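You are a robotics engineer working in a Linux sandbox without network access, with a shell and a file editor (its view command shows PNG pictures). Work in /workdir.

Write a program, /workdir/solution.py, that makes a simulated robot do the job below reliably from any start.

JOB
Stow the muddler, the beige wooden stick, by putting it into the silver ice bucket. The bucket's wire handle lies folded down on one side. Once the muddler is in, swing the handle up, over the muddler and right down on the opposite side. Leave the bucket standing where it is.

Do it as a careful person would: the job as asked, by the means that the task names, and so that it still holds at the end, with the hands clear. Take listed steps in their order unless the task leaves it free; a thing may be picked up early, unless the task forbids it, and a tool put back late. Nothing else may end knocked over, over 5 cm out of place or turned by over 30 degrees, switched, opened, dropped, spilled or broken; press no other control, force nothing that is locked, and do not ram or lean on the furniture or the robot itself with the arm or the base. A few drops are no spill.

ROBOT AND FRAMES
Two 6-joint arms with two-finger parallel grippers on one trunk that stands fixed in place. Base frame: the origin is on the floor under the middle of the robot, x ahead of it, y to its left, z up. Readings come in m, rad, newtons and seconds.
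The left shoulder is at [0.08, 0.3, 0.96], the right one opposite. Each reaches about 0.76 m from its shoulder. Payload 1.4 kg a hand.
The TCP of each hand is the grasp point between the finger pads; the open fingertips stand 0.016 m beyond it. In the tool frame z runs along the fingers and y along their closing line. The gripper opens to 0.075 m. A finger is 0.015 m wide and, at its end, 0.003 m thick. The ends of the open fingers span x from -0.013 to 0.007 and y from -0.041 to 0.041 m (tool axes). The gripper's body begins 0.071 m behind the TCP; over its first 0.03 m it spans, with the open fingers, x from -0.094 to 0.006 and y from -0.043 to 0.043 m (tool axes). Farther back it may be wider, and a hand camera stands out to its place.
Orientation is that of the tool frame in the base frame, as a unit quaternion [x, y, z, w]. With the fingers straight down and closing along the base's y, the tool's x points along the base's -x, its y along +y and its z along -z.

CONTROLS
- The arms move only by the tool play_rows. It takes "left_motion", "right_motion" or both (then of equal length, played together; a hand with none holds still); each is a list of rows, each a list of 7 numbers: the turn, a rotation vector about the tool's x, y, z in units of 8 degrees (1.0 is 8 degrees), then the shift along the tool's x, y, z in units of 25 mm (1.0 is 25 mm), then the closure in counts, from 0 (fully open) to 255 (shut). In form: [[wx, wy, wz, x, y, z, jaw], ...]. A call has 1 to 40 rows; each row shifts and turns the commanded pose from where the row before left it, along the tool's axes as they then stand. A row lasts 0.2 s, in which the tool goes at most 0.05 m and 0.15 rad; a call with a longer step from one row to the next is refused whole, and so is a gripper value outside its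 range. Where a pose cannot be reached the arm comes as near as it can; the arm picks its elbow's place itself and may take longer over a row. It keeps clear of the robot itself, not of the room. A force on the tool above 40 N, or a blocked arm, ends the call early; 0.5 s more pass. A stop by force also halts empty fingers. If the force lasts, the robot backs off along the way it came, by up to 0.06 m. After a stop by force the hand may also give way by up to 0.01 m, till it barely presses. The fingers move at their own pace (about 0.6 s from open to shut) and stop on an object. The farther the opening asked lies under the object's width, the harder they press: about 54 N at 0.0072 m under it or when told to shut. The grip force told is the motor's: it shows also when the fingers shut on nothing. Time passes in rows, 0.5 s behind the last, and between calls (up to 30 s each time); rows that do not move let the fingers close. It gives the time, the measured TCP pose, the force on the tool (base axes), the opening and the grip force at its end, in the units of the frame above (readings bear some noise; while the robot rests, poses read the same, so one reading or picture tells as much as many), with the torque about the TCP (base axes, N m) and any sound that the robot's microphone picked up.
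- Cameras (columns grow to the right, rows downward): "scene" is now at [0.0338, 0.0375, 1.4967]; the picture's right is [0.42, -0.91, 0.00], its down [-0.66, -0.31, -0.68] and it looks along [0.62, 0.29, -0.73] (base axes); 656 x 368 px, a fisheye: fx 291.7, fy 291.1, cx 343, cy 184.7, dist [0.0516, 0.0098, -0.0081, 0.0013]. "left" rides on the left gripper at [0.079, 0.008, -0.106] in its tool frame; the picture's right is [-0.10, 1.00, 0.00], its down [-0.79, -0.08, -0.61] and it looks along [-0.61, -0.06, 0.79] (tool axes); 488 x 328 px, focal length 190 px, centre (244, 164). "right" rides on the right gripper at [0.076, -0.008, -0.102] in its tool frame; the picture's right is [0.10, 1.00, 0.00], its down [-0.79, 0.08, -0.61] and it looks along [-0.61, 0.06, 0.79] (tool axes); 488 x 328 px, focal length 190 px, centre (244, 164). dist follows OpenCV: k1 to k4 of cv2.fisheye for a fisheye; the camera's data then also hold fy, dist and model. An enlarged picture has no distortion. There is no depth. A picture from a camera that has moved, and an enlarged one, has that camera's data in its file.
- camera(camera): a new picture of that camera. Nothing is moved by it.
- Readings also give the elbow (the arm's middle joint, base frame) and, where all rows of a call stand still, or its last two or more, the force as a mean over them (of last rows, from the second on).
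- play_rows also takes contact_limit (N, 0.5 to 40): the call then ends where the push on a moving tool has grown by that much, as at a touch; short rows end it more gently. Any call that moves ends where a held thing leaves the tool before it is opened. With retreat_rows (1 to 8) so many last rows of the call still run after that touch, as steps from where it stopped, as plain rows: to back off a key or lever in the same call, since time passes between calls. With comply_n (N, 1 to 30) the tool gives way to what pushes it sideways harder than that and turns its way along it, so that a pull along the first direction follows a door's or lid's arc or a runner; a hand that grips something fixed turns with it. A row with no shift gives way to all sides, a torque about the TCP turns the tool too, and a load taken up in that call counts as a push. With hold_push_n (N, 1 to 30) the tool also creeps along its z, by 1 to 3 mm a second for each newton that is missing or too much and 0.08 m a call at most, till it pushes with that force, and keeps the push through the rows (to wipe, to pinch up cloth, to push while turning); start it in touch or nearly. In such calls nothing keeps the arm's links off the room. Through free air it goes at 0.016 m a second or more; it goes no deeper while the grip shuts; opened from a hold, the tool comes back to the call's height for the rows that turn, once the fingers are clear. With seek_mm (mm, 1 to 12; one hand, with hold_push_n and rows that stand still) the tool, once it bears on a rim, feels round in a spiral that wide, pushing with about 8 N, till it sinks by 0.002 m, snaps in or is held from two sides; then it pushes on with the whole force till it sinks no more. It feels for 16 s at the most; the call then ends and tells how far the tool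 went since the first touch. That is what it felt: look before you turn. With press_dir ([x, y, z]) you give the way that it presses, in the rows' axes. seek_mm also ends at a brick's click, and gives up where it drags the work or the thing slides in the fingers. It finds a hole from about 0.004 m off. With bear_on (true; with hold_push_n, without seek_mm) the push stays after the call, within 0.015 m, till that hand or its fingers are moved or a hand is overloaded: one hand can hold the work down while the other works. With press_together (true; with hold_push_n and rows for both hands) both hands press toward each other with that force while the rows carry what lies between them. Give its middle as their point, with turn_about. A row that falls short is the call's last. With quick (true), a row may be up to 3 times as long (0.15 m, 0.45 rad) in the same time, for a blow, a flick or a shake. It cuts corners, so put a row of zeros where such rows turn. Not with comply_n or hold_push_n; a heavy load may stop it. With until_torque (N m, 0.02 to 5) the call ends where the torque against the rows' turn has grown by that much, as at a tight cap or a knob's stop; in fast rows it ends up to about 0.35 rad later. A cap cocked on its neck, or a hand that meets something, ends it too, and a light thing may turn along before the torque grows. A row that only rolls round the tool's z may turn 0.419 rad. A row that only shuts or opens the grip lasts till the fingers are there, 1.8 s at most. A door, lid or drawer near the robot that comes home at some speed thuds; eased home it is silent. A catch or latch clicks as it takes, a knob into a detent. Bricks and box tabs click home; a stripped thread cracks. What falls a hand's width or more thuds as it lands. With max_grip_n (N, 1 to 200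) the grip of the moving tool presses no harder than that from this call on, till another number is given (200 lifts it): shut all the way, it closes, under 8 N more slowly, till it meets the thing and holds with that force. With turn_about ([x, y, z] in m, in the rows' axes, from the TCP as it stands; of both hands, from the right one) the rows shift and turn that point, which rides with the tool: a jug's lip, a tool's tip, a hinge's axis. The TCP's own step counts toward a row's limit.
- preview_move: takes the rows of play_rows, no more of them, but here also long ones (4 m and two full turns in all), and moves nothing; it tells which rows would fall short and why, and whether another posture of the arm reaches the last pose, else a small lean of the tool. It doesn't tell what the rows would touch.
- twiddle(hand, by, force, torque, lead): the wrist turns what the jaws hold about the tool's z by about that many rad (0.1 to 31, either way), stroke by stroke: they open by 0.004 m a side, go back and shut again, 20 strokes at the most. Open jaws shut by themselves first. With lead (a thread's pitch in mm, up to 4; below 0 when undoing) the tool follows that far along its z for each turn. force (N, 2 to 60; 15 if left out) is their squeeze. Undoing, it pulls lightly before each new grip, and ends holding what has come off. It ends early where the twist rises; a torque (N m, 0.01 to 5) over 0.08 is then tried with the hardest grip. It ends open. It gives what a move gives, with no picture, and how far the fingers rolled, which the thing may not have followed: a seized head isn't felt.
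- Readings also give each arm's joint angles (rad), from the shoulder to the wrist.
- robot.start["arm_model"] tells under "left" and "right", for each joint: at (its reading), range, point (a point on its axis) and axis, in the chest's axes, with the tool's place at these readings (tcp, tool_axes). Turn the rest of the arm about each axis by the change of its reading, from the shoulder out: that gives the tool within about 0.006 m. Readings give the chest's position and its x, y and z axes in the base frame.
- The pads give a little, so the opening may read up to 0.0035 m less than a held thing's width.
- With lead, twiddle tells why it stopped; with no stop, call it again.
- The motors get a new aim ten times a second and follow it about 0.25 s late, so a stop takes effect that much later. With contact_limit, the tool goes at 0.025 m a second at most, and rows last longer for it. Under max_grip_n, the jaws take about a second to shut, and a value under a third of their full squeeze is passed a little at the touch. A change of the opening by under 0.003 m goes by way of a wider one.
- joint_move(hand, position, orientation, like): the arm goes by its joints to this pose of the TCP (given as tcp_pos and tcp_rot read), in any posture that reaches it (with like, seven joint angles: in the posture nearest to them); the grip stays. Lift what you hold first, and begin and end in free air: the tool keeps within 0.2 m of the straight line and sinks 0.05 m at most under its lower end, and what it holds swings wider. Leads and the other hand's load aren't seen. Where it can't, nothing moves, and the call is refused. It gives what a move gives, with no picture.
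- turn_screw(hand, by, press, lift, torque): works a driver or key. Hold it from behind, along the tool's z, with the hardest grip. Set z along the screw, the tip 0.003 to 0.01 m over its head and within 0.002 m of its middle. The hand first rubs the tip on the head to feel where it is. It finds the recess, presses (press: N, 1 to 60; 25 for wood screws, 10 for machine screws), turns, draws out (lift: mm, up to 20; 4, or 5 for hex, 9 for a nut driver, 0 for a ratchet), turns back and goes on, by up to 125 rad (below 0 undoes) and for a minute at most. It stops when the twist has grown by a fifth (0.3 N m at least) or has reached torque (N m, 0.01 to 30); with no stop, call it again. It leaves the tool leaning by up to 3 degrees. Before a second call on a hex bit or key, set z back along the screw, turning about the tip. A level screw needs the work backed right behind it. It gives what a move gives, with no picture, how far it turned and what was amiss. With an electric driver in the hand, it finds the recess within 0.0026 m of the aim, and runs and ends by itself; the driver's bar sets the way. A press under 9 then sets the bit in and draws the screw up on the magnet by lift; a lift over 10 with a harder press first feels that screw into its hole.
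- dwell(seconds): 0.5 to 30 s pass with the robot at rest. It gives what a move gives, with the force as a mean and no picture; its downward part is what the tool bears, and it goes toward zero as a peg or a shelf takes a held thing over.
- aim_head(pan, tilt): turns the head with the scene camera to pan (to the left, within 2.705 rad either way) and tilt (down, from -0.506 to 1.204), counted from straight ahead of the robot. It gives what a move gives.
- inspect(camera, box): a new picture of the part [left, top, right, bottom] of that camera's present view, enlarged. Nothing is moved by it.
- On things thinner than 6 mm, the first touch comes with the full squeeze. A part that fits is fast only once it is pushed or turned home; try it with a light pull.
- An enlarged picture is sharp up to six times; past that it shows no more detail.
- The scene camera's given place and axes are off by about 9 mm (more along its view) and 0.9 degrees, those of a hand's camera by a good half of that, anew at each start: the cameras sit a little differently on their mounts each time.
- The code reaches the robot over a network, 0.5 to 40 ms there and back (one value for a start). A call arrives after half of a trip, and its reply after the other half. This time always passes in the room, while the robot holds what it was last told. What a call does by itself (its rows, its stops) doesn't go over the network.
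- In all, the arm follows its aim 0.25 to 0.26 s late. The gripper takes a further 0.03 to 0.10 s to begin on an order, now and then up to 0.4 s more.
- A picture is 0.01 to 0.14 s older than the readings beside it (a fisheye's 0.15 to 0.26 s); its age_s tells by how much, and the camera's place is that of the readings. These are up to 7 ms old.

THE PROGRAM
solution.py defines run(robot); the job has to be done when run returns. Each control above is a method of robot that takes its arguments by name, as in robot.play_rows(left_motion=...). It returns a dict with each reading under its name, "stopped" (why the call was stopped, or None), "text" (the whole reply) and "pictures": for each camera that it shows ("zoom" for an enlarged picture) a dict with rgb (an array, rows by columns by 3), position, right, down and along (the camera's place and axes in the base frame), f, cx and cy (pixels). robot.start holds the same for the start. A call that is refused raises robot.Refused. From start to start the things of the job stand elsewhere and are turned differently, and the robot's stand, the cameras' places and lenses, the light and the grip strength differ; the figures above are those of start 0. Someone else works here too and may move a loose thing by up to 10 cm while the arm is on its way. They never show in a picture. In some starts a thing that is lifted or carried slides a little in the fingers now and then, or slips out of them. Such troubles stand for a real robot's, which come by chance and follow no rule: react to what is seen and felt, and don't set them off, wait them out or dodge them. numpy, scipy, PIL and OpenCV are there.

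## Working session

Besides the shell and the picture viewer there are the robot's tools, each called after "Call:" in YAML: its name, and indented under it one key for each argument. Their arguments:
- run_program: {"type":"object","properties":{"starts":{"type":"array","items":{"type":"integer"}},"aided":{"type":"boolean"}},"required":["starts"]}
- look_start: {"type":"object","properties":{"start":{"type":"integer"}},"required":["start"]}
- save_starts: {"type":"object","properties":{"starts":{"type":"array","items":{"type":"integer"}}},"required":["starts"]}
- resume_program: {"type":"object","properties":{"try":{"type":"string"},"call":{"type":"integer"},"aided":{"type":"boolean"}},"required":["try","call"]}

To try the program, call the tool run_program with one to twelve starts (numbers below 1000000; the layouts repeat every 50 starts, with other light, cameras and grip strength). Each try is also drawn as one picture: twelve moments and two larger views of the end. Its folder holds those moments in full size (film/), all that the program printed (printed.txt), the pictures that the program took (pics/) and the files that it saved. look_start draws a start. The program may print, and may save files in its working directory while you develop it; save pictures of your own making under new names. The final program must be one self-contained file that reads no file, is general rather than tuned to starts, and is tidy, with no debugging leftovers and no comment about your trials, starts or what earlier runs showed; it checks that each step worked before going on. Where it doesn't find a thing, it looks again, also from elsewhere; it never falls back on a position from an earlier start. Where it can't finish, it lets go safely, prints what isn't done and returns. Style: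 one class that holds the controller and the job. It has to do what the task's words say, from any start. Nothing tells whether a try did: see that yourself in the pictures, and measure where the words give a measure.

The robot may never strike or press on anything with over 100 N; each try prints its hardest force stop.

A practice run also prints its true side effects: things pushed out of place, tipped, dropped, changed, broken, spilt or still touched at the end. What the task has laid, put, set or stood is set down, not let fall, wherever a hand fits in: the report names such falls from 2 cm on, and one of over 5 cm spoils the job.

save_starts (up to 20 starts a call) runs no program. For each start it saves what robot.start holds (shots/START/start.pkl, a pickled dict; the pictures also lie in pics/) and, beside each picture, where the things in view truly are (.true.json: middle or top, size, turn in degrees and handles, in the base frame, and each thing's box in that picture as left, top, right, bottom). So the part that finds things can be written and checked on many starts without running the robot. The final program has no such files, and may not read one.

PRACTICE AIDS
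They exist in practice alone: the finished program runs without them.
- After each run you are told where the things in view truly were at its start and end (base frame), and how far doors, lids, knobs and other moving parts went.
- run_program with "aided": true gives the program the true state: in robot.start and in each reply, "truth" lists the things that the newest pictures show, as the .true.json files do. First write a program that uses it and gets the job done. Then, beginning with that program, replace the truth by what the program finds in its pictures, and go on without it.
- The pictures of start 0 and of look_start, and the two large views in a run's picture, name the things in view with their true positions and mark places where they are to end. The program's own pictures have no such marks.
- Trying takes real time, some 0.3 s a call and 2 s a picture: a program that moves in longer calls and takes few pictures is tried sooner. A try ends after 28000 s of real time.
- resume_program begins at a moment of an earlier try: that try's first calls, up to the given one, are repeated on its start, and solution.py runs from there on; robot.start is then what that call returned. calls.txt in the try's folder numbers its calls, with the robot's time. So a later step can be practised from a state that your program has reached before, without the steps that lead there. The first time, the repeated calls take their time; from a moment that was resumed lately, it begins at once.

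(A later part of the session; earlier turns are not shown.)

View /workdir/runs/040_start105/film.png

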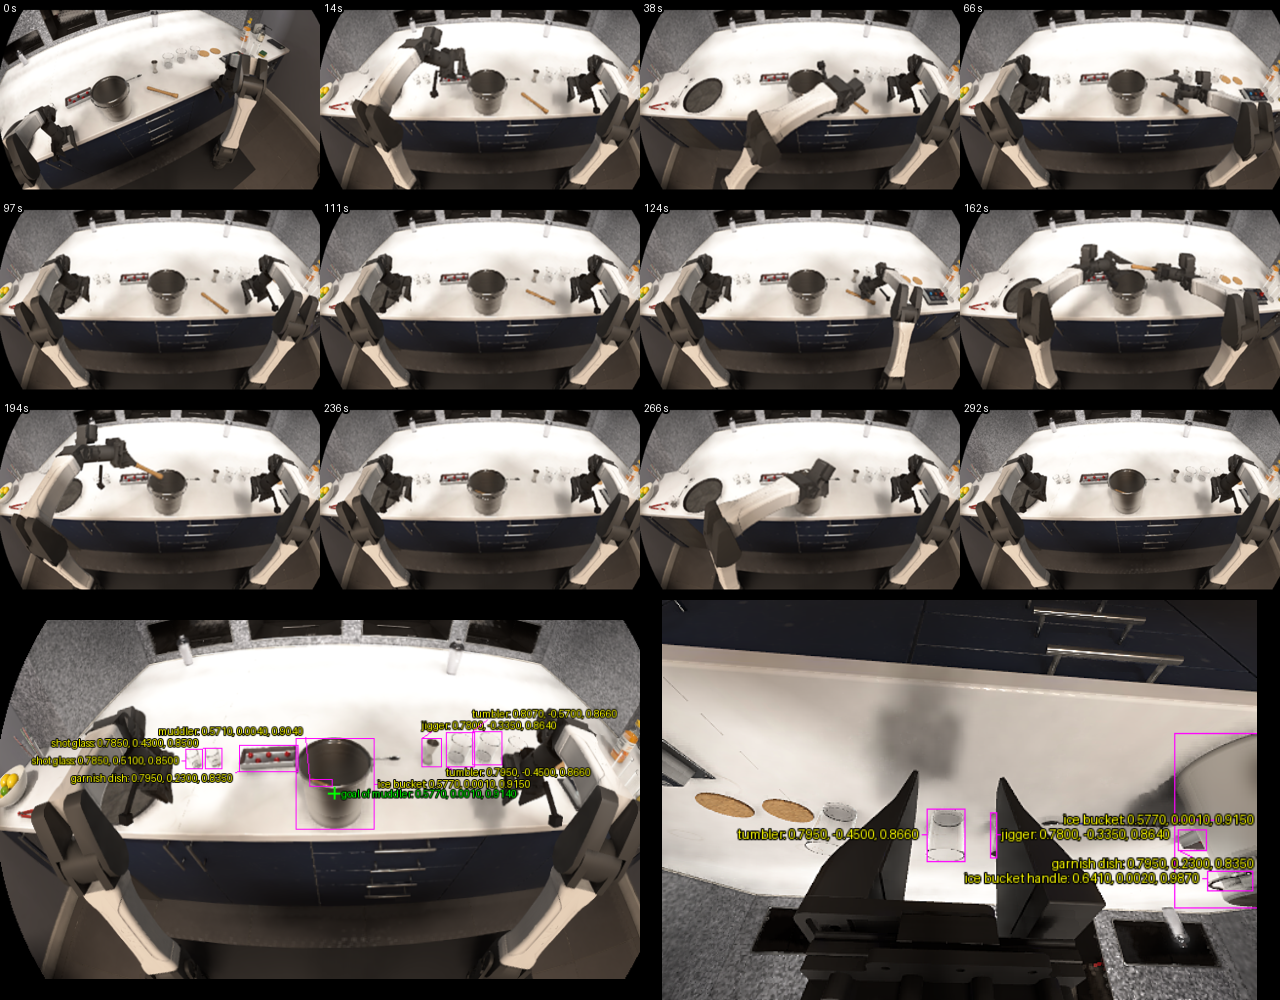

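Call:
run_program:
  starts: [40,41,42,43,44,45,46,47,48,49]

```text
start 40: the program ran to its end; ended at 280 s after 105 calls; force stops 0; side effects: none; picture: runs/041_start40/film.png
truly, at the start (base frame, m): muddler middle [0.653, -0.245, 0.834], turned -56.0 degrees; ice bucket middle [0.627, 0.126, 0.915], turned -104.0 degrees; ice bucket handle middle [0.565, 0.142, 0.987], turned to 93.0 degrees (shut 93.0, open -93.0); jigger middle [0.83, -0.235, 0.864], turned -90.0 degrees
truly, at the end (base frame, m): muddler middle [0.625, 0.124, 0.902], turned 167.0 degrees; ice bucket middle [0.628, 0.125, 0.915], turned -103.0 degrees; ice bucket handle middle [0.691, 0.112, 0.987], turned to -93.0 degrees (shut 93.0, open -93.0); cocktail cherry middle [0.829, 0.366, 0.833], turned -40.0 degrees; shot glass middle [0.835, 0.53, 0.85], turned -90.0 degrees; tumbler middle [0.845, -0.35, 0.866], turned -90.0 degrees; cocktail cherry middle [0.829, 0.298, 0.833], turned 60.0 degrees; tumbler middle [0.857, -0.47, 0.866], turned -90.0 degrees
truly, parts that move: ice bucket handle turns from 93 (shut) to -93 (open) degrees: 93 at the start, -93 to 93 on the way, -93 at the end; top tool unit drawer slides from 0 (shut) to 475 (open) mm: 0 at the start, 0 to 0 on the way, 0 at the end; second tool unit drawer slides from 0 (shut) to 475 (open) mm: 0 at the start, 0 to 0 on the way, 0 at the end
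Done: the muddler is in the bucket and the handle lies on the other side.

start 41: the program ran to its end; ended at 346 s after 116 calls; force stops 0; side effects: none; picture: runs/041_start41/film.png
truly, at the start (base frame, m): muddler middle [0.692, -0.154, 0.834], turned -166.0 degrees; ice bucket middle [0.617, 0.168, 0.915], turned -96.0 degrees; ice bucket handle middle [0.554, 0.176, 0.987], turned to 93.0 degrees (shut 93.0, open -93.0); jigger middle [0.78, -0.235, 0.864], turned -90.0 degrees; tumbler middle [0.795, -0.35, 0.866], turned -90.0 degrees; garnish dish middle [0.795, 0.33, 0.835], turned -88.0 degrees; top tool unit drawer middle [0.73, -0.122, 0.692], slid to 0.0 (shut 0.0, open 0.475); tumbler middle [0.807, -0.47, 0.866], turned -90.0 degrees
truly, at the end (base frame, m): ice bucket middle [0.627, 0.175, 0.915], turned -98.0 degrees; ice bucket handle middle [0.691, 0.167, 0.987], turned to -93.0 degrees (shut 93.0, open -93.0); cocktail cherry middle [0.779, 0.366, 0.833], turned -40.0 degrees; tumbler middle [0.795, -0.35, 0.866], turned -90.0 degrees; shot glass middle [0.785, 0.53, 0.85], turned -90.0 degrees; tumbler middle [0.807, -0.47, 0.866], turned -90.0 degrees; garnish dish middle [0.795, 0.33, 0.835], turned -88.0 degrees; cocktail cherry middle [0.811, 0.4, 0.833], turned -90.0 degrees; tumbler middle [0.795, -0.59, 0.866], turned -90.0 degrees; jigger middle [0.78, -0.235, 0.864], turned -90.0 degrees; shot glass middle [0.785, 0.61, 0.85], turned -90.0 degrees
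truly, parts that move: ice bucket handle turns from 93 (shut) to -93 (open) degrees: 93 at the start, -93 to 93 on the way, -93 at the end; top tool unit drawer slides from 0 (shut) to 475 (open) mm: 0 at the start, 0 to 0 on the way, 0 at the end; second tool unit drawer slides from 0 (shut) to 475 (open) mm: 0 at the start, 0 to 0 on the way, 0 at the end; third tool unit drawer slides from 0 (shut) to 475 (open) mm: 0 at the start, 0 to 0 on the way, 0 at the end
Done: the muddler is in the bucket and the handle lies on the other side.

start 42: the program ran to its end; ended at 489 s after 173 calls; force stops 0; side effects: none; picture: runs/041_start42/film.png
truly, at the start (base frame, m): muddler middle [0.538, -0.152, 0.834], turned 115.0 degrees; ice bucket middle [0.572, 0.144, 0.915], turned -66.0 degrees; ice bucket handle middle [0.513, 0.119, 0.987], turned to 93.0 degrees (shut 93.0, open -93.0); tumbler middle [0.807, -0.32, 0.866], turned -90.0 degrees; tumbler middle [0.795, -0.2, 0.866], turned -90.0 degrees; tumbler middle [0.795, -0.44, 0.866], turned -90.0 degrees; bar spoon middle [0.755, 0.106, 0.824], turned -88.0 degrees; garnish dish middle [0.795, 0.48, 0.835], turned -88.0 degrees; jigger middle [0.78, -0.085, 0.864], turned -90.0 degrees
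truly, at the end (base frame, m): muddler middle [0.573, 0.148, 0.905], turned -37.0 degrees; ice bucket middle [0.577, 0.145, 0.915], turned -66.0 degrees; ice bucket handle middle [0.635, 0.173, 0.987], turned to -93.0 degrees (shut 93.0, open -93.0); soda button middle [0.615, -0.69, 0.861], slid to -0.0 (shut 0.0, open 0.004); cola button middle [0.615, -0.749, 0.861], slid to -0.0 (shut 0.0, open 0.004); garnish dish middle [0.795, 0.48, 0.835], turned -88.0 degrees; tumbler middle [0.795, -0.44, 0.866], turned -90.0 degrees; cocktail cherry middle [0.811, 0.414, 0.833], turned 110.0 degrees; tumbler middle [0.807, -0.32, 0.866], turned -90.0 degrees; coaster middle [0.81, -0.56, 0.823], turned -90.0 degrees; mixer main switch middle [0.61, -0.822, 0.866], turned to 90.0 degrees (shut 0.0, open 90.0)
truly, parts that move: ice bucket handle turns from 93 (shut) to -93 (open) degrees: 93 at the start, -93 to 93 on the way, -93 at the end; soda button slides from 0 (shut) to 4 (open) mm: -0 at the start, -0 to -0 on the way, -0 at the end; cola button slides from 0 (shut) to 4 (open) mm: -0 at the start, -0 to -0 on the way, -0 at the end; mixer main switch turns from 0 (shut) to 90 (open) degrees: 90 at the start, 90 to 90 on the way, 90 at the end; top tool unit drawer slides from 0 (shut) to 475 (open) mm: 0 at the start, 0 to 0 on the way, 0 at the end; second tool unit drawer slides from 0 (shut) to 475 (open) mm: 0 at the start, 0 to 0 on the way, 0 at the end
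Done: the muddler is in the bucket and the handle lies on the other side.

start 43: the program ran to its end; ended at 273 s after 99 calls; force stops 0; side effects: none; picture: runs/041_start43/film.png
truly, at the start (base frame, m): muddler middle [0.585, -0.13, 0.834], turned 160.0 degrees; ice bucket middle [0.582, 0.206, 0.915], turned -103.0 degrees; ice bucket handle middle [0.52, 0.221, 0.987], turned to 93.0 degrees (shut 93.0, open -93.0); jigger middle [0.78, -0.285, 0.864], turned -90.0 degrees; garnish dish middle [0.795, 0.28, 0.835], turned -88.0 degrees; top tool unit drawer middle [0.73, -0.172, 0.692], slid to 0.0 (shut 0.0, open 0.475); tumbler middle [0.795, -0.4, 0.866], turned -90.0 degrees; cocktail cherry middle [0.811, 0.282, 0.833], turned 10.0 degrees; cocktail cherry middle [0.811, 0.35, 0.833], turned -90.0 degrees; shot glass middle [0.785, 0.48, 0.85], turned -90.0 degrees
truly, at the end (base frame, m): muddler middle [0.579, 0.208, 0.904], turned -11.0 degrees; ice bucket middle [0.584, 0.205, 0.915], turned -102.0 degrees; ice bucket handle middle [0.647, 0.192, 0.987], turned to -93.0 degrees (shut 93.0, open -93.0); shot glass middle [0.785, 0.48, 0.85], turned -90.0 degrees; tumbler middle [0.795, -0.4, 0.866], turned -90.0 degrees; shot glass middle [0.785, 0.56, 0.85], turned -90.0 degrees; jigger middle [0.78, -0.285, 0.864], turned -90.0 degrees; tumbler middle [0.807, -0.52, 0.866], turned -90.0 degrees; garnish dish middle [0.795, 0.28, 0.835], turned -88.0 degrees; cocktail cherry middle [0.811, 0.282, 0.833], turned 10.0 degrees; tumbler middle [0.795, -0.64, 0.866], turned -90.0 degrees
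truly, parts that move: ice bucket handle turns from 93 (shut) to -93 (open) degrees: 93 at the start, -93 to 93 on the way, -93 at the end; top tool unit drawer slides from 0 (shut) to 475 (open) mm: 0 at the start, 0 to 0 on the way, 0 at the end; second tool unit drawer slides from 0 (shut) to 475 (open) mm: 0 at the start, 0 to 0 on the way, 0 at the end; third tool unit drawer slides from 0 (shut) to 475 (open) mm: 0 at the start, 0 to 0 on the way, 0 at the end
Done: the muddler is in the bucket and the handle lies on the other side.

start 44: the program ran to its end; ended at 283 s after 108 calls; force stops 0; side effects: none; picture: runs/041_start44/film.png
truly, at the start (base frame, m): muddler middle [0.565, -0.278, 0.834], turned 42.0 degrees; ice bucket middle [0.582, -0.009, 0.915], turned -145.0 degrees; ice bucket handle middle [0.546, 0.044, 0.987], turned to 93.0 degrees (shut 93.0, open -93.0); garnish dish middle [0.795, 0.28, 0.835], turned -88.0 degrees; shot glass middle [0.785, 0.48, 0.85], turned -90.0 degrees
truly, at the end (base frame, m): muddler middle [0.58, -0.012, 0.902], turned 126.0 degrees; ice bucket middle [0.583, -0.012, 0.915], turned -144.0 degrees; ice bucket handle middle [0.622, -0.063, 0.987], turned to -93.0 degrees (shut 93.0, open -93.0); tumbler middle [0.795, -0.4, 0.866], turned -90.0 degrees; jigger middle [0.78, -0.285, 0.864], turned -90.0 degrees; shot glass middle [0.785, 0.48, 0.85], turned -90.0 degrees; tumbler middle [0.807, -0.52, 0.866], turned -90.0 degrees; shot glass middle [0.785, 0.56, 0.85], turned -90.0 degrees; garnish dish middle [0.795, 0.28, 0.835], turned -88.0 degrees; tumbler middle [0.795, -0.64, 0.866], turned -90.0 degrees
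truly, parts that move: ice bucket handle turns from 93 (shut) to -93 (open) degrees: 93 at the start, -93 to 93 on the way, -93 at the end; top tool unit drawer slides from 0 (shut) to 475 (open) mm: 0 at the start, 0 to 0 on the way, 0 at the end; second tool unit drawer slides from 0 (shut) to 475 (open) mm: 0 at the start, 0 to 0 on the way, 0 at the end
Done: the muddler is in the bucket and the handle lies on the other side.

start 45: the program ran to its end; ended at 260 s after 96 calls; force stops 0; side effects: none; picture: runs/041_start45/film.png
truly, at the start (base frame, m): muddler middle [0.633, -0.344, 0.834], turned -85.0 degrees; ice bucket middle [0.626, -0.009, 0.915], turned -161.0 degrees; ice bucket handle middle [0.606, 0.052, 0.987], turned to 93.0 degrees (shut 93.0, open -93.0); jigger middle [0.78, -0.335, 0.864], turned -90.0 degrees; top tool unit drawer middle [0.73, -0.222, 0.692], slid to 0.0 (shut 0.0, open 0.475); garnish dish middle [0.795, 0.23, 0.835], turned -88.0 degrees; shot glass middle [0.785, 0.43, 0.85], turned -90.0 degrees; tumbler middle [0.795, -0.45, 0.866], turned -90.0 degrees; shot glass middle [0.785, 0.51, 0.85], turned -90.0 degrees
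truly, at the end (base frame, m): ice bucket middle [0.626, -0.013, 0.915], turned -160.0 degrees; ice bucket handle middle [0.649, -0.073, 0.987], turned to -93.0 degrees (shut 93.0, open -93.0); jigger middle [0.78, -0.335, 0.864], turned -90.0 degrees; tumbler middle [0.795, -0.45, 0.866], turned -90.0 degrees; shot glass middle [0.785, 0.43, 0.85], turned -90.0 degrees; shot glass middle [0.785, 0.51, 0.85], turned -90.0 degrees; tumbler middle [0.807, -0.57, 0.866], turned -90.0 degrees
truly, parts that move: ice bucket handle turns from 93 (shut) to -93 (open) degrees: 93 at the start, -93 to 93 on the way, -93 at the end; top tool unit drawer slides from 0 (shut) to 475 (open) mm: 0 at the start, 0 to 0 on the way, 0 at the end; second tool unit drawer slides from 0 (shut) to 475 (open) mm: 0 at the start, 0 to 0 on the way, 0 at the end; third tool unit drawer slides from 0 (shut) to 475 (open) mm: 0 at the start, 0 to 0 on the way, 0 at the end
Done: the muddler is in the bucket and the handle lies on the other side.

start 46: the program ran to its end; ended at 286 s after 102 calls; force stops 0; side effects: none; picture: runs/041_start46/film.png
truly, at the start (base frame, m): muddler middle [0.604, -0.241, 0.834], turned -45.0 degrees; ice bucket middle [0.613, 0.025, 0.915], turned -99.0 degrees; ice bucket handle middle [0.55, 0.036, 0.987], turned to 93.0 degrees (shut 93.0, open -93.0); top tool unit drawer middle [0.78, -0.222, 0.692], slid to 0.0 (shut 0.0, open 0.475); jigger middle [0.83, -0.335, 0.864], turned -90.0 degrees
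truly, at the end (base frame, m): muddler middle [0.612, 0.024, 0.902], turned 172.0 degrees; ice bucket middle [0.614, 0.025, 0.915], turned -98.0 degrees; ice bucket handle middle [0.678, 0.017, 0.987], turned to -93.0 degrees (shut 93.0, open -93.0); shot glass middle [0.835, 0.43, 0.85], turned -90.0 degrees; shot glass middle [0.835, 0.51, 0.85], turned -90.0 degrees; jigger middle [0.83, -0.335, 0.864], turned -90.0 degrees; tumbler middle [0.845, -0.45, 0.866], turned -90.0 degrees
truly, parts that move: ice bucket handle turns from 93 (shut) to -93 (open) degrees: 93 at the start, -93 to 93 on the way, -93 at the end; top tool unit drawer slides from 0 (shut) to 475 (open) mm: 0 at the start, 0 to 0 on the way, 0 at the end; second tool unit drawer slides from 0 (shut) to 475 (open) mm: 0 at the start, 0 to 0 on the way, 0 at the end; third tool unit drawer slides from 0 (shut) to 475 (open) mm: 0 at the start, 0 to 0 on the way, 0 at the end
Done: the muddler is in the bucket and the handle lies on the other side.

start 47: the program ran to its end; ended at 514 s after 176 calls; force stops 0; side effects: none; picture: runs/041_start47/film.png
truly, at the start (base frame, m): muddler middle [0.63, -0.181, 0.834], turned 127.0 degrees; ice bucket middle [0.606, 0.148, 0.915], turned -98.0 degrees; ice bucket handle middle [0.543, 0.158, 0.987], turned to 93.0 degrees (shut 93.0, open -93.0); jigger middle [0.78, -0.285, 0.864], turned -90.0 degrees; garnish dish middle [0.795, 0.28, 0.835], turned -88.0 degrees; top tool unit drawer middle [0.73, -0.172, 0.692], slid to 0.0 (shut 0.0, open 0.475); tumbler middle [0.795, -0.4, 0.866], turned -90.0 degrees; shot glass middle [0.785, 0.48, 0.85], turned -90.0 degrees
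truly, at the end (base frame, m): ice bucket middle [0.61, 0.147, 0.915], turned -98.0 degrees; ice bucket handle middle [0.673, 0.14, 0.987], turned to -93.0 degrees (shut 93.0, open -93.0); shot glass middle [0.785, 0.48, 0.85], turned -90.0 degrees; tumbler middle [0.795, -0.4, 0.866], turned -90.0 degrees; cocktail cherry middle [0.779, 0.316, 0.833], turned -40.0 degrees; jigger middle [0.78, -0.285, 0.864], turned -90.0 degrees; shot glass middle [0.785, 0.56, 0.85], turned -90.0 degrees; tumbler middle [0.807, -0.52, 0.866], turned -90.0 degrees; cocktail cherry middle [0.811, 0.35, 0.833], turned -90.0 degrees; garnish dish middle [0.795, 0.28, 0.835], turned -88.0 degrees; cocktail cherry middle [0.811, 0.282, 0.833], turned 10.0 degrees; tumbler middle [0.795, -0.64, 0.866], turned -90.0 degrees
truly, parts that move: ice bucket handle turns from 93 (shut) to -93 (open) degrees: 93 at the start, -93 to 93 on the way, -93 at the end; top tool unit drawer slides from 0 (shut) to 475 (open) mm: 0 at the start, 0 to 0 on the way, 0 at the end; second tool unit drawer slides from 0 (shut) to 475 (open) mm: 0 at the start, 0 to 0 on the way, 0 at the end; third tool unit drawer slides from 0 (shut) to 475 (open) mm: 0 at the start, 0 to 0 on the way, 0 at the end
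Done: the muddler is in the bucket and the handle lies on the other side.

start 48: the program ran to its end; ended at 281 s after 99 calls; force stops 0; side effects: none; picture: runs/041_start48/film.png
truly, at the start (base frame, m): muddler middle [0.568, -0.086, 0.834], turned -41.0 degrees; ice bucket middle [0.592, 0.181, 0.915], turned -76.0 degrees; ice bucket handle middle [0.53, 0.166, 0.987], turned to 93.0 degrees (shut 93.0, open -93.0); jigger middle [0.78, -0.285, 0.864], turned -90.0 degrees; garnish dish middle [0.795, 0.28, 0.835], turned -88.0 degrees; top tool unit drawer middle [0.73, -0.172, 0.692], slid to 0.0 (shut 0.0, open 0.475); tumbler middle [0.795, -0.4, 0.866], turned -90.0 degrees; cocktail cherry middle [0.811, 0.282, 0.833], turned 10.0 degrees; shot glass middle [0.785, 0.48, 0.85], turned -90.0 degrees; bar spoon middle [0.755, -0.016, 0.824], turned -88.0 degrees
truly, at the end (base frame, m): ice bucket middle [0.594, 0.182, 0.915], turned -76.0 degrees; ice bucket handle middle [0.656, 0.198, 0.987], turned to -93.0 degrees (shut 93.0, open -93.0); shot glass middle [0.785, 0.48, 0.85], turned -90.0 degrees; tumbler middle [0.795, -0.4, 0.866], turned -90.0 degrees; shot glass middle [0.785, 0.56, 0.85], turned -90.0 degrees; jigger middle [0.78, -0.285, 0.864], turned -90.0 degrees; tumbler middle [0.807, -0.52, 0.866], turned -90.0 degrees; garnish dish middle [0.795, 0.28, 0.835], turned -88.0 degrees; cocktail cherry middle [0.811, 0.282, 0.833], turned 10.0 degrees; tumbler middle [0.795, -0.64, 0.866], turned -90.0 degrees
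truly, parts that move: ice bucket handle turns from 93 (shut) to -93 (open) degrees: 93 at the start, -93 to 93 on the way, -93 at the end; top tool unit drawer slides from 0 (shut) to 475 (open) mm: 0 at the start, 0 to 0 on the way, 0 at the end; second tool unit drawer slides from 0 (shut) to 475 (open) mm: 0 at the start, 0 to 0 on the way, 0 at the end
Done: the muddler is in the bucket and the handle lies on the other side.

start 49: the program ran to its end; ended at 288 s after 109 calls; force stops 0; side effects: none; picture: runs/041_start49/film.png
truly, at the start (base frame, m): muddler middle [0.722, -0.212, 0.834], turned -169.0 degrees; ice bucket middle [0.624, 0.136, 0.915], turned -4.0 degrees; ice bucket handle middle [0.619, 0.072, 0.987], turned to 93.0 degrees (shut 93.0, open -93.0); jigger middle [0.83, -0.335, 0.864], turned -90.0 degrees; top tool unit drawer middle [0.78, -0.222, 0.692], slid to 0.0 (shut 0.0, open 0.475)
truly, at the end (base frame, m): muddler middle [0.618, 0.146, 0.905], turned -29.0 degrees; ice bucket middle [0.621, 0.144, 0.915], turned -3.0 degrees; ice bucket handle middle [0.623, 0.208, 0.987], turned to -93.0 degrees (shut 93.0, open -93.0); ice cube middle [0.601, 0.182, 0.836], turned 124.0 degrees; ice cube middle [0.578, 0.146, 0.836], turned -176.0 degrees; ice cube middle [0.644, 0.181, 0.836], turned 64.0 degrees; ice cube middle [0.621, 0.144, 0.836], turned 4.0 degrees; ice cube middle [0.663, 0.15, 0.836], turned 3.0 degrees; ice cube middle [0.598, 0.108, 0.836], turned -116.0 degrees; ice cube middle [0.641, 0.106, 0.836], turned -56.0 degrees; jigger middle [0.83, -0.335, 0.864], turned -90.0 degrees; shot glass middle [0.835, 0.43, 0.85], turned -90.0 degrees; tumbler middle [0.845, -0.45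, 0.866], turned -90.0 degrees; shot glass middle [0.835, 0.51, 0.85], turned -90.0 degrees
truly, parts that move: ice bucket handle turns from 93 (shut) to -93 (open) degrees: 93 at the start, -93 to 93 on the way, -93 at the end; top tool unit drawer slides from 0 (shut) to 475 (open) mm: 0 at the start, 0 to 0 on the way, 0 at the end; second tool unit drawer slides from 0 (shut) to 475 (open) mm: 0 at the start, 0 to 0 on the way, 0 at the end; third tool unit drawer slides from 0 (shut) to 475 (open) mm: 0 at the start, 0 to 0 on the way, 0 at the end
Done: the muddler is in the bucket and the handle lies on the other side.
```

```bash
cd /workdir && for s in 41 42 47; do echo "== $s"; ls runs/041_start$s | head; cut -c1-110 runs/041_start$s/calls.txt | head -12; done; ls runs/041_start41/pics | tr '\n' ' '
```

```text
== 41
calls.txt
film
film.png
pics
printed.txt
solution.py
1 2.8 s play_rows
2 2.8 s camera
3 2.9 s inspect
4 5.9 s play_rows
5 5.9 s camera
6 6.0 s inspect
7 7.2 s aim_head
8 7.3 s camera
9 7.7 s inspect
10 12.3 s play_rows
11 12.3 s camera
12 23.1 s play_rows
== 42
calls.txt
film
film.png
pics
printed.txt
solution.py
1 2.8 s play_rows
2 2.8 s camera
3 2.9 s inspect
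4 5.9 s play_rows
5 5.9 s camera
6 6.0 s inspect
7 7.3 s aim_head
8 7.4 s camera
9 7.8 s inspect
10 12.6 s play_rows
11 12.7 s camera
12 23.0 s play_rows
== 47
calls.txt
film
film.png
pics
printed.txt
solution.py
1 3.0 s play_rows
2 3.0 s camera
3 3.1 s inspect
4 6.2 s play_rows
5 6.2 s camera
6 6.3 s inspect
7 7.6 s aim_head
8 7.6 s camera
9 8.0 s inspect
10 12.4 s play_rows
11 12.4 s camera
12 20.4 s play_rows
000_left.json 000_left.png 000_right.json 000_right.png 000_scene.json 000_scene.png 002_left.json 002_left.png 003_zoom.json 003_zoom.png 006_right.json 006_right.png 007_zoom.json 007_zoom.png 009_scene.json 009_scene.png 010_zoom.json 010_zoom.png 013_left.json 013_left.png 017_left.json 017_left.png 022_left.json 022_left.png 027_right.json 027_right.png 031_right.json 031_right.png 034_right.json 034_right.png 038_scene.json 038_scene.png 039_zoom.json 039_zoom.png 043_right.json 043_right.png 046_right.json 046_right.png 049_right.json 049_right.png 051_right.json 051_right.png 057_right.json 057_right.png 062_right.json 062_right.png 067_left.json 067_left.png 070_left.json 070_left.png 077_right.json 077_right.png 081_left.json 081_left.png 083_left.json 083_left.png 085_left.json 085_left.png 093_left.json 093_left.png 097_left.json 097_left.png 098_left.json 098_left.png 101_left.json 101_left.png 102_left.json 102_left.png 104_left.json 104_left.png 105_left.json 105_left.png 116_left.json 116_left.png 117_left.json 117_left.png 122_scene.json 122_scene.png 123_zoom.json 123_zoom.png 127_left.json 127_left.png 130_left.json 130_left.png 132_left.json 132_left.png 143_scene.json 143_scene.png 144_zoom.json 144_zoom.png 
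```

View /workdir/runs/041_start42/film.png

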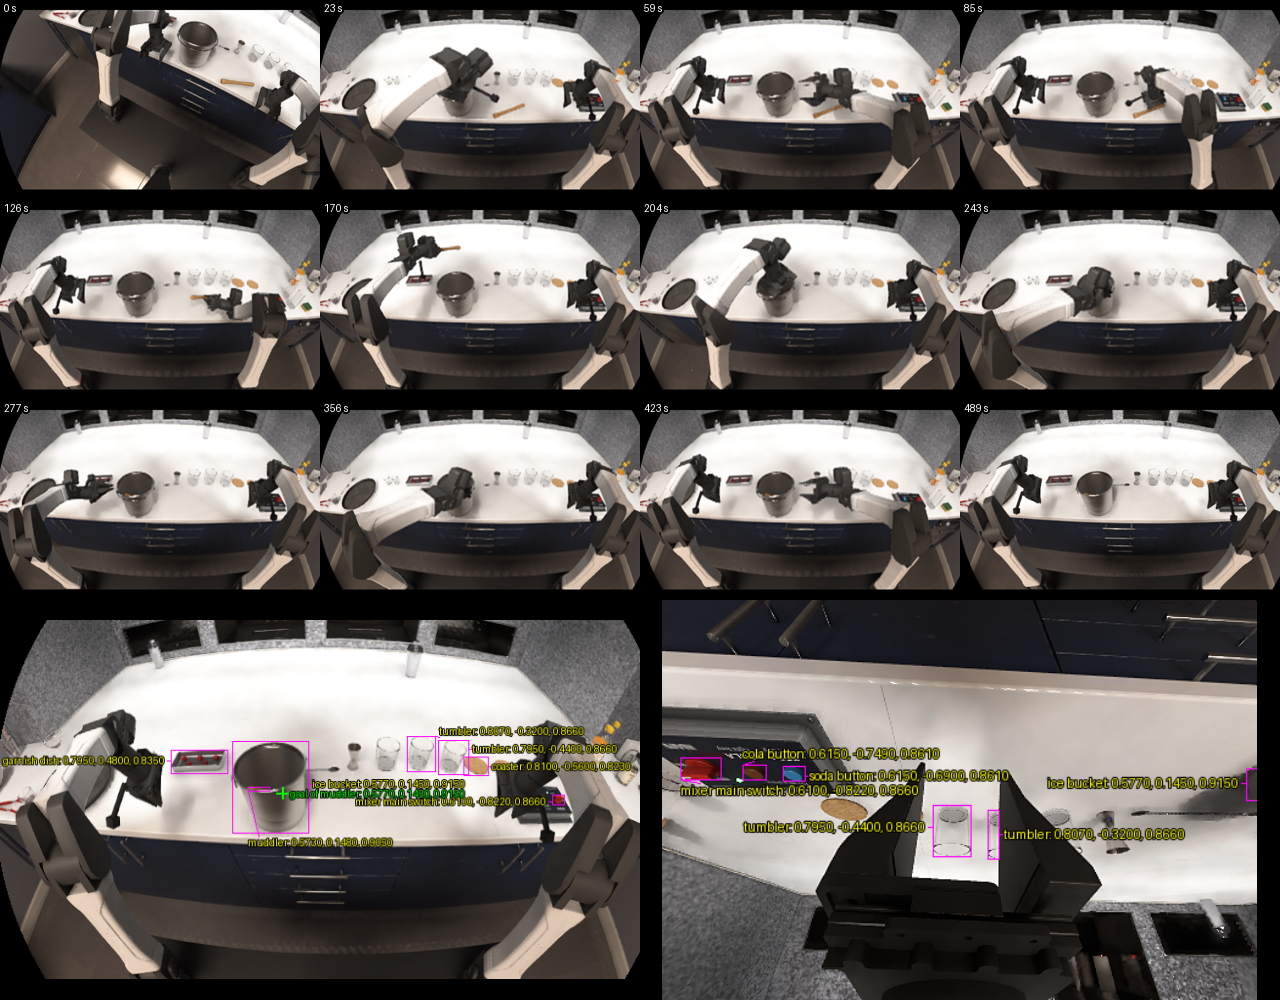

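View /workdir/runs/041_start47/film.png

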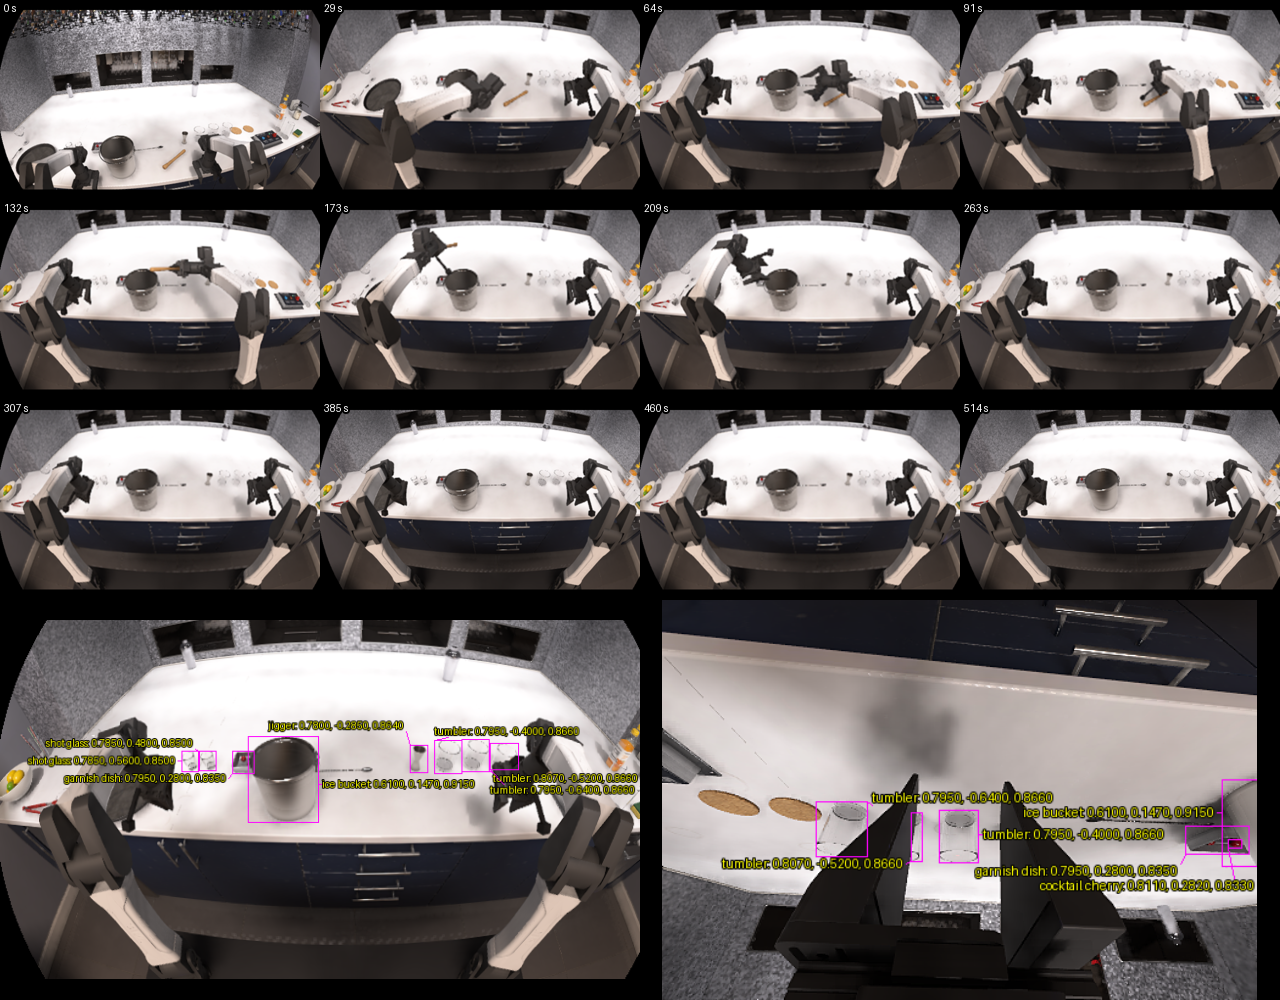

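```bash
cd /workdir && cat > inside.py <<'E'
import sys,glob,json,numpy as np
from PIL import Image,ImageDraw
import job
B={40:(.627,.126),41:(.617,.168),42:(.572,.144),43:(.582,.206),44:(.582,-.009),45:(.626,-.009),46:(.613,.025),47:(.606,.148),48:(.592,.181),49:(.624,.136)}
tiles=[]
for s in (41,45,47,48):
    fs=sorted(glob.glob(f'runs/041_start{s}/pics/*.png'))
    # the second of two successive hand pictures just before the head picture that precedes the handle step
    sc=[i for i,f in enumerate(fs) if f.endswith('scene.png')]
    cand=[i for i in sc if 'left' in fs[i-1] and 'left' in fs[i-2] and int(fs[i-1].split('/')[-1][:3])-int(fs[i-2].split('/')[-1][:3])==1]
    f=fs[cand[0]-1]; im=Image.open(f).convert('RGB'); ImageDraw.Draw(im).text((5,5),f,fill=(255,0,0)); tiles.append(im)
W=Image.new('RGB',(976,656))
for i,t in enumerate(tiles): W.paste(t,(488*(i%2),328*(i//2)))
W.save('inside.png')
E
python3 inside.py
for s in 40 41 42 43 44 45 46 47 48 49; do echo -n "$s: "; awk '{c=$4; m=(c=="play_rows")?".":(c=="camera")?"c":(c=="inspect")?"z":(c=="aim_head")?" H"int($2):(c=="joint_move")?"J":c; printf "%s",m} END{print ""}' runs/041_start$s/calls.txt; done
```

```text
40: .cz.cz H7cz.c.c.c..c..c.c. H69cz..c.. H90cz..c.c.c....c..c..c.c.c.....c..cc.cc.c......cc.. H220cz...c.c.c......... H279cz
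41: .cz.cz H7cz.c..c..c..c..c.c. H87cz..c..c.c.c....c..c...c.c....c..c.c.c.....c..cc.cc.cc........cc... H290cz...c.c.c........ H345cz
42: .cz.cz H7cz.c.c.c...c..c.c. H76cz..c.c.c....c..c...c.c.c....c..cc.cc.c......cc.. H215cz...c.c.c........ H260cz H261cz.c..c.c..c..c.c....c.c.c........ H371cz H372cz.c..c.c..c..c.c....c.c.c........ H488cz
43: .cz.cz H7cz.c..c.c..c..c.c. H78cz..c.c.c....c..c...c.c.c....c..cc.cc.c......cc... H213cz....c.c.c........ H272cz
44: .cz.cz H7cz.c..c..c..c.c...c.. H95cz..c.. H106cz..c.c.c....c..c..c.c.c....c.cc.cc.c......cc... H225cz...c.c.c......... H282cz
45: .cz.cz H7cz.c..c.c..c..c.c. H73cz..c.c.c....c..c..c.c.c....c.cc.cc.c......cc.. H202cz...c.c.c......... H259cz
46: .cz.cz.cz H9cz.c..c...c..c..c..c. H101cz..c.c.c....c..c..c.c.c....c.cc.cc.c......cc.. H226cz...c.c.c......... H285cz
47: .cz.cz H7cz.c.c..c...c..c.c. H82cz..c.c.c....c..c..c.c.c.....c..cc.cc.c......cc.. H219cz...c.c.c........ H266cz H268cz.c.c..c...c..c.c....c.c.c........ H385cz H386cz.c.c..c...c..c.c....c.c.c........ H514cz
48: .cz.cz H7cz.c.c..c...c..c.c. H84cz..c.c.c....c..c...c.c.c.....c..cc.cc.c......cc.. H227cz...c.c.c........ H281cz
49: .cz.cz H7cz.c..c..c..c..c.c. H82cz..c.. H95cz..c.c.c....c..c..c.c.c.....c.cc.cc.c......cc... H217cz...c.c.c........... H287cz
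```

View /workdir/inside.png

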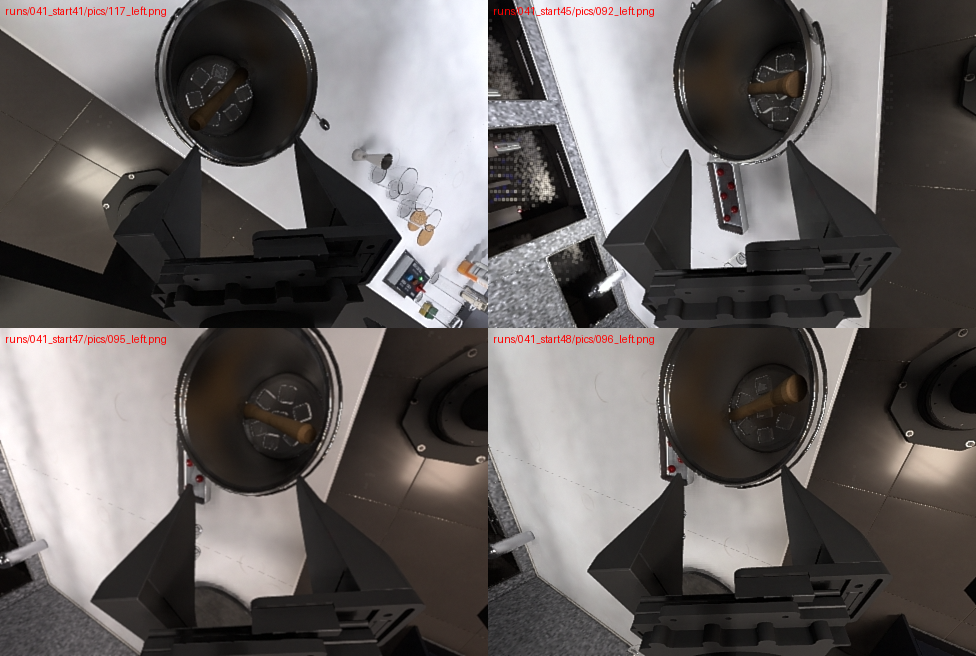

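```bash
cd /workdir && cp solution.py final_v5.py && ./mk.sh && cat src/d_dbg.py && cat brief.py
```

```text
# ---- debugging wrapper
import time, traceback, pickle, functools
np.set_printoptions(precision=4, suppress=True, linewidth=220)
_log = open("log.txt", "w")
_depth = [0]
def L(*a):
    print("  " * _depth[0], *a, file=_log, flush=True)
def fmt(v):
    if isinstance(v, (tuple, list)): return "(" + ", ".join(fmt(x) for x in v) + ")"
    if isinstance(v, dict): return "{..}"
    if isinstance(v, (float, np.floating)): return "%.4f" % v
    if isinstance(v, np.ndarray) and v.size > 20: return "arr%s" % (v.shape,)
    return str(v)
class Spy:
    def __init__(s, robot):
        s.r, s.start, s.Refused, s.n, s.truth, s.pics = robot, robot.start, robot.Refused, 0, {}, 0
        s.note(robot.start)
    def note(s, r):
        for t in r.get("truth", []) or []: s.truth[t["name"]] = t
    def __getattr__(s, name):
        def call(**k):
            r = getattr(s.r, name)(**k); s.n += 1; s.note(r)
            if r.get("stopped") or "out of reach" in r["text"] or "sound" in r["text"].lower(): L("!!", s.n, name, r.get("stopped"), [l for l in r["text"].split("\n") if "reach" in l or "sound" in l.lower()])
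            return r
        return call
def true_stick(job):
    t = job.robot.truth.get("muddler")
    return t and (t["centre"], t["yaw"], t["tilt"])
def wrap(name, extra=None, head=False):
    f = getattr(MuddlerJob, name)
    def g(self, *a, **k):
        if head: L(">", name, fmt(a), "call", self.robot.n, "t", self.reading["t"]); _depth[0] += 1
        t0 = time.process_time()
        try: r = f(self, *a, **k)
        except Exception as e:
            if name in ("stow", "fold_over", "prepare", "draw_back"): L("EXC", name, repr(e), traceback.extract_tb(e.__traceback__)[-1].lineno)
            raise
        finally:
            if head: _depth[0] -= 1
        L("<" if head else "-", name, "#%d" % self.robot.n, fmt(r) if r is not None or not head else "", extra(self, *a, **k) if extra else "", "%.1fs" % (time.process_time() - t0))
        return r
    setattr(MuddlerJob, name, g)
def binfo(s, *a):
    t, h = s.robot.truth.get("ice bucket"), s.robot.truth.get("ice bucket handle")
    return "B %s true %s side %s bias %s" % (s.bucket[:2], t and (t["centre"], (t["yaw"] + 90) % 360 - 180, t["tilt"], h and h["now"]), s.side is not None and round(np.degrees(s.side)), (np.degrees(s.bias[a[0]]).round(1), round(1000 * s.state[FIRST_STATE[a[0]] + 6], 1)) if a else "")
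_fs, _fb = fit_stick, fit_bucket
shares = []
records, JOB = [], []
def rec(kind, a, r):
    p = dict(a[0]); rgb = p.pop("rgb")
    if not (records and records[-1]["n"] == JOB[0].robot.n): png = cv2.imencode(".png", np.ascontiguousarray(rgb))[1]
    else: png = records[-1]["png"]
    if "gripper" in p: p["gripper"] = np.packbits(p["gripper"])
    j = JOB[0]
    records.append(dict(kind=kind, n=j.robot.n, pic=p, png=png, args=a[1:], out=r, truth=dict(j.robot.truth), state=j.state.copy(), lens=dict(j.lens_shift), reading={k: v for k, v in j.reading.items() if k not in ("pictures", "truth", "arm_model")}))
def fit_stick(*a):
    r = _fs(*a); shares.append(round(r[1], 2)); rec("stick", a, r); return r
def fit_bucket(*a):
    r = _fb(*a); shares.append(round(float(r[2]), 2)); rec("bucket", a, r); return r
def sh():
    r = list(shares); shares.clear(); return r
for n in ("pick", "hand_over", "put_in", "swing", "stow", "fold_over", "prepare", "get_bearings", "draw_back", "survey", "look_inside"): wrap(n, head=True)
wrap("handle_at"); wrap("let_go", lambda s, h: (s.reading["stopped"], s.pose(h)[0]))
wrap("calibrate_lens", lambda s, h: s.lens_shift[h])
wrap("find_bucket", lambda s, *a: (binfo(s), sh())); wrap("sight_bucket", lambda s, h: (binfo(s, h), sh()))
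for n in ("find_muddler", "sight_lying", "sight_stick"): wrap(n, lambda s, *a: ("true", true_stick(s), sh()))
wrap("check_hold", lambda s, h: fmt(s.held.get(h)))
for n in ("plan_pick", "plan_handover", "plan_entry", "best_slant"): wrap(n)
wrap("grip", lambda s, h, *a: (h, a, s.reading[h + "_finger_gap"], s.reading[h + "_gripper_force"], "F", s.reading[h + "_force"]))
_sc = MuddlerJob.swing_course
def sc(s, *a):
    r = _sc(s, *a)
    if r[1] is not None and r[0] < sc.best: sc.best = r[0]; L("course %.1f" % r[0], r[1][0], np.degrees(r[1][1]).round(), r[1][2], np.degrees(r[1][3][-1]).round(), np.degrees(r[1][4]).round().astype(int), np.degrees(r[1][5]).round().astype(int))
    return r
sc.best = np.inf
MuddlerJob.swing_course = sc
_follow = MuddlerJob.follow
def follow(s, hand, path, *a, **k):
    before = inverse(hand, *s.read_pose(hand))
    trim = s.trim[hand].copy()
    _follow(s, hand, path, *a, **k)
    MOVES.append(dict(hand=hand, speed=a[0] if a else 1, before=before, aim=s.aim[hand].copy(), lead=s.lead[hand].copy(), trim=trim, read=inverse(hand, *s.read_pose(hand)), n=s.robot.n))
    want = forward(hand, s.aim[hand] + s.bias[hand])[0]
    if IN and s.robot.start.get("truth"):
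        s.robot.camera(camera=hand); t, h = s.robot.truth["ice bucket"], s.robot.truth["ice bucket handle"]; L("  TRUE", t["centre"], t["yaw"], t["tilt"], h["now"])
    L(". follow", hand, "#%d" % s.robot.n, want.round(3), "err", ((s.pose(hand)[0] - want) * 1000).round(1), "F", s.reading[hand + "_force"], "gap", s.reading[hand + "_finger_gap"])
MuddlerJob.follow = follow
IN, MOVES = [], []
_swing = MuddlerJob.swing
def swing(s, *a):
    IN.append(1); sc.best = np.inf
    try: return _swing(s, *a)
    finally: IN.clear()
MuddlerJob.swing = swing
def run(robot):
    job = MuddlerJob(Spy(robot))
    JOB.append(job)
    try: job.run()
    except Exception: L(traceback.format_exc()); print(traceback.format_exc().split(chr(10))[-2])
    pickle.dump(MOVES, open("moves.pkl", "wb"))
    pickle.dump(records, open("rec.pkl", "wb"))
    L("END t", job.reading["t"], "calls", job.robot.n)
import sys,glob,re
for d in sorted(glob.glob('runs/%s_start*'%sys.argv[1]),key=lambda x:int(x.split('start')[1])):
    T=open(d+'/log.txt').read().split('\n'); print('==',d[5:],[l for l in T if 'END' in l])
    for l in T:
        if re.search('EXC|!!|Error|sight_\w+ #\d+ None',l): print('  ',l.strip()[:170])
    c=[l for l in T if 'course' in l]
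    if c and len(sys.argv)>2:
        print('  ',c[-1].strip()[:40],re.findall(r'side (-?\d+)',[l for l in T if 'side' in l][-1]))
        tr=[re.sub(r', 0.91\d\]','',l.split('TRUE')[1]).replace('[','').replace('0.','').replace('.0','').replace(',','') for l in T if 'TRUE' in l]; print('  ','|'.join(t for i,t in enumerate(tr) if i==0 or i>2))
```

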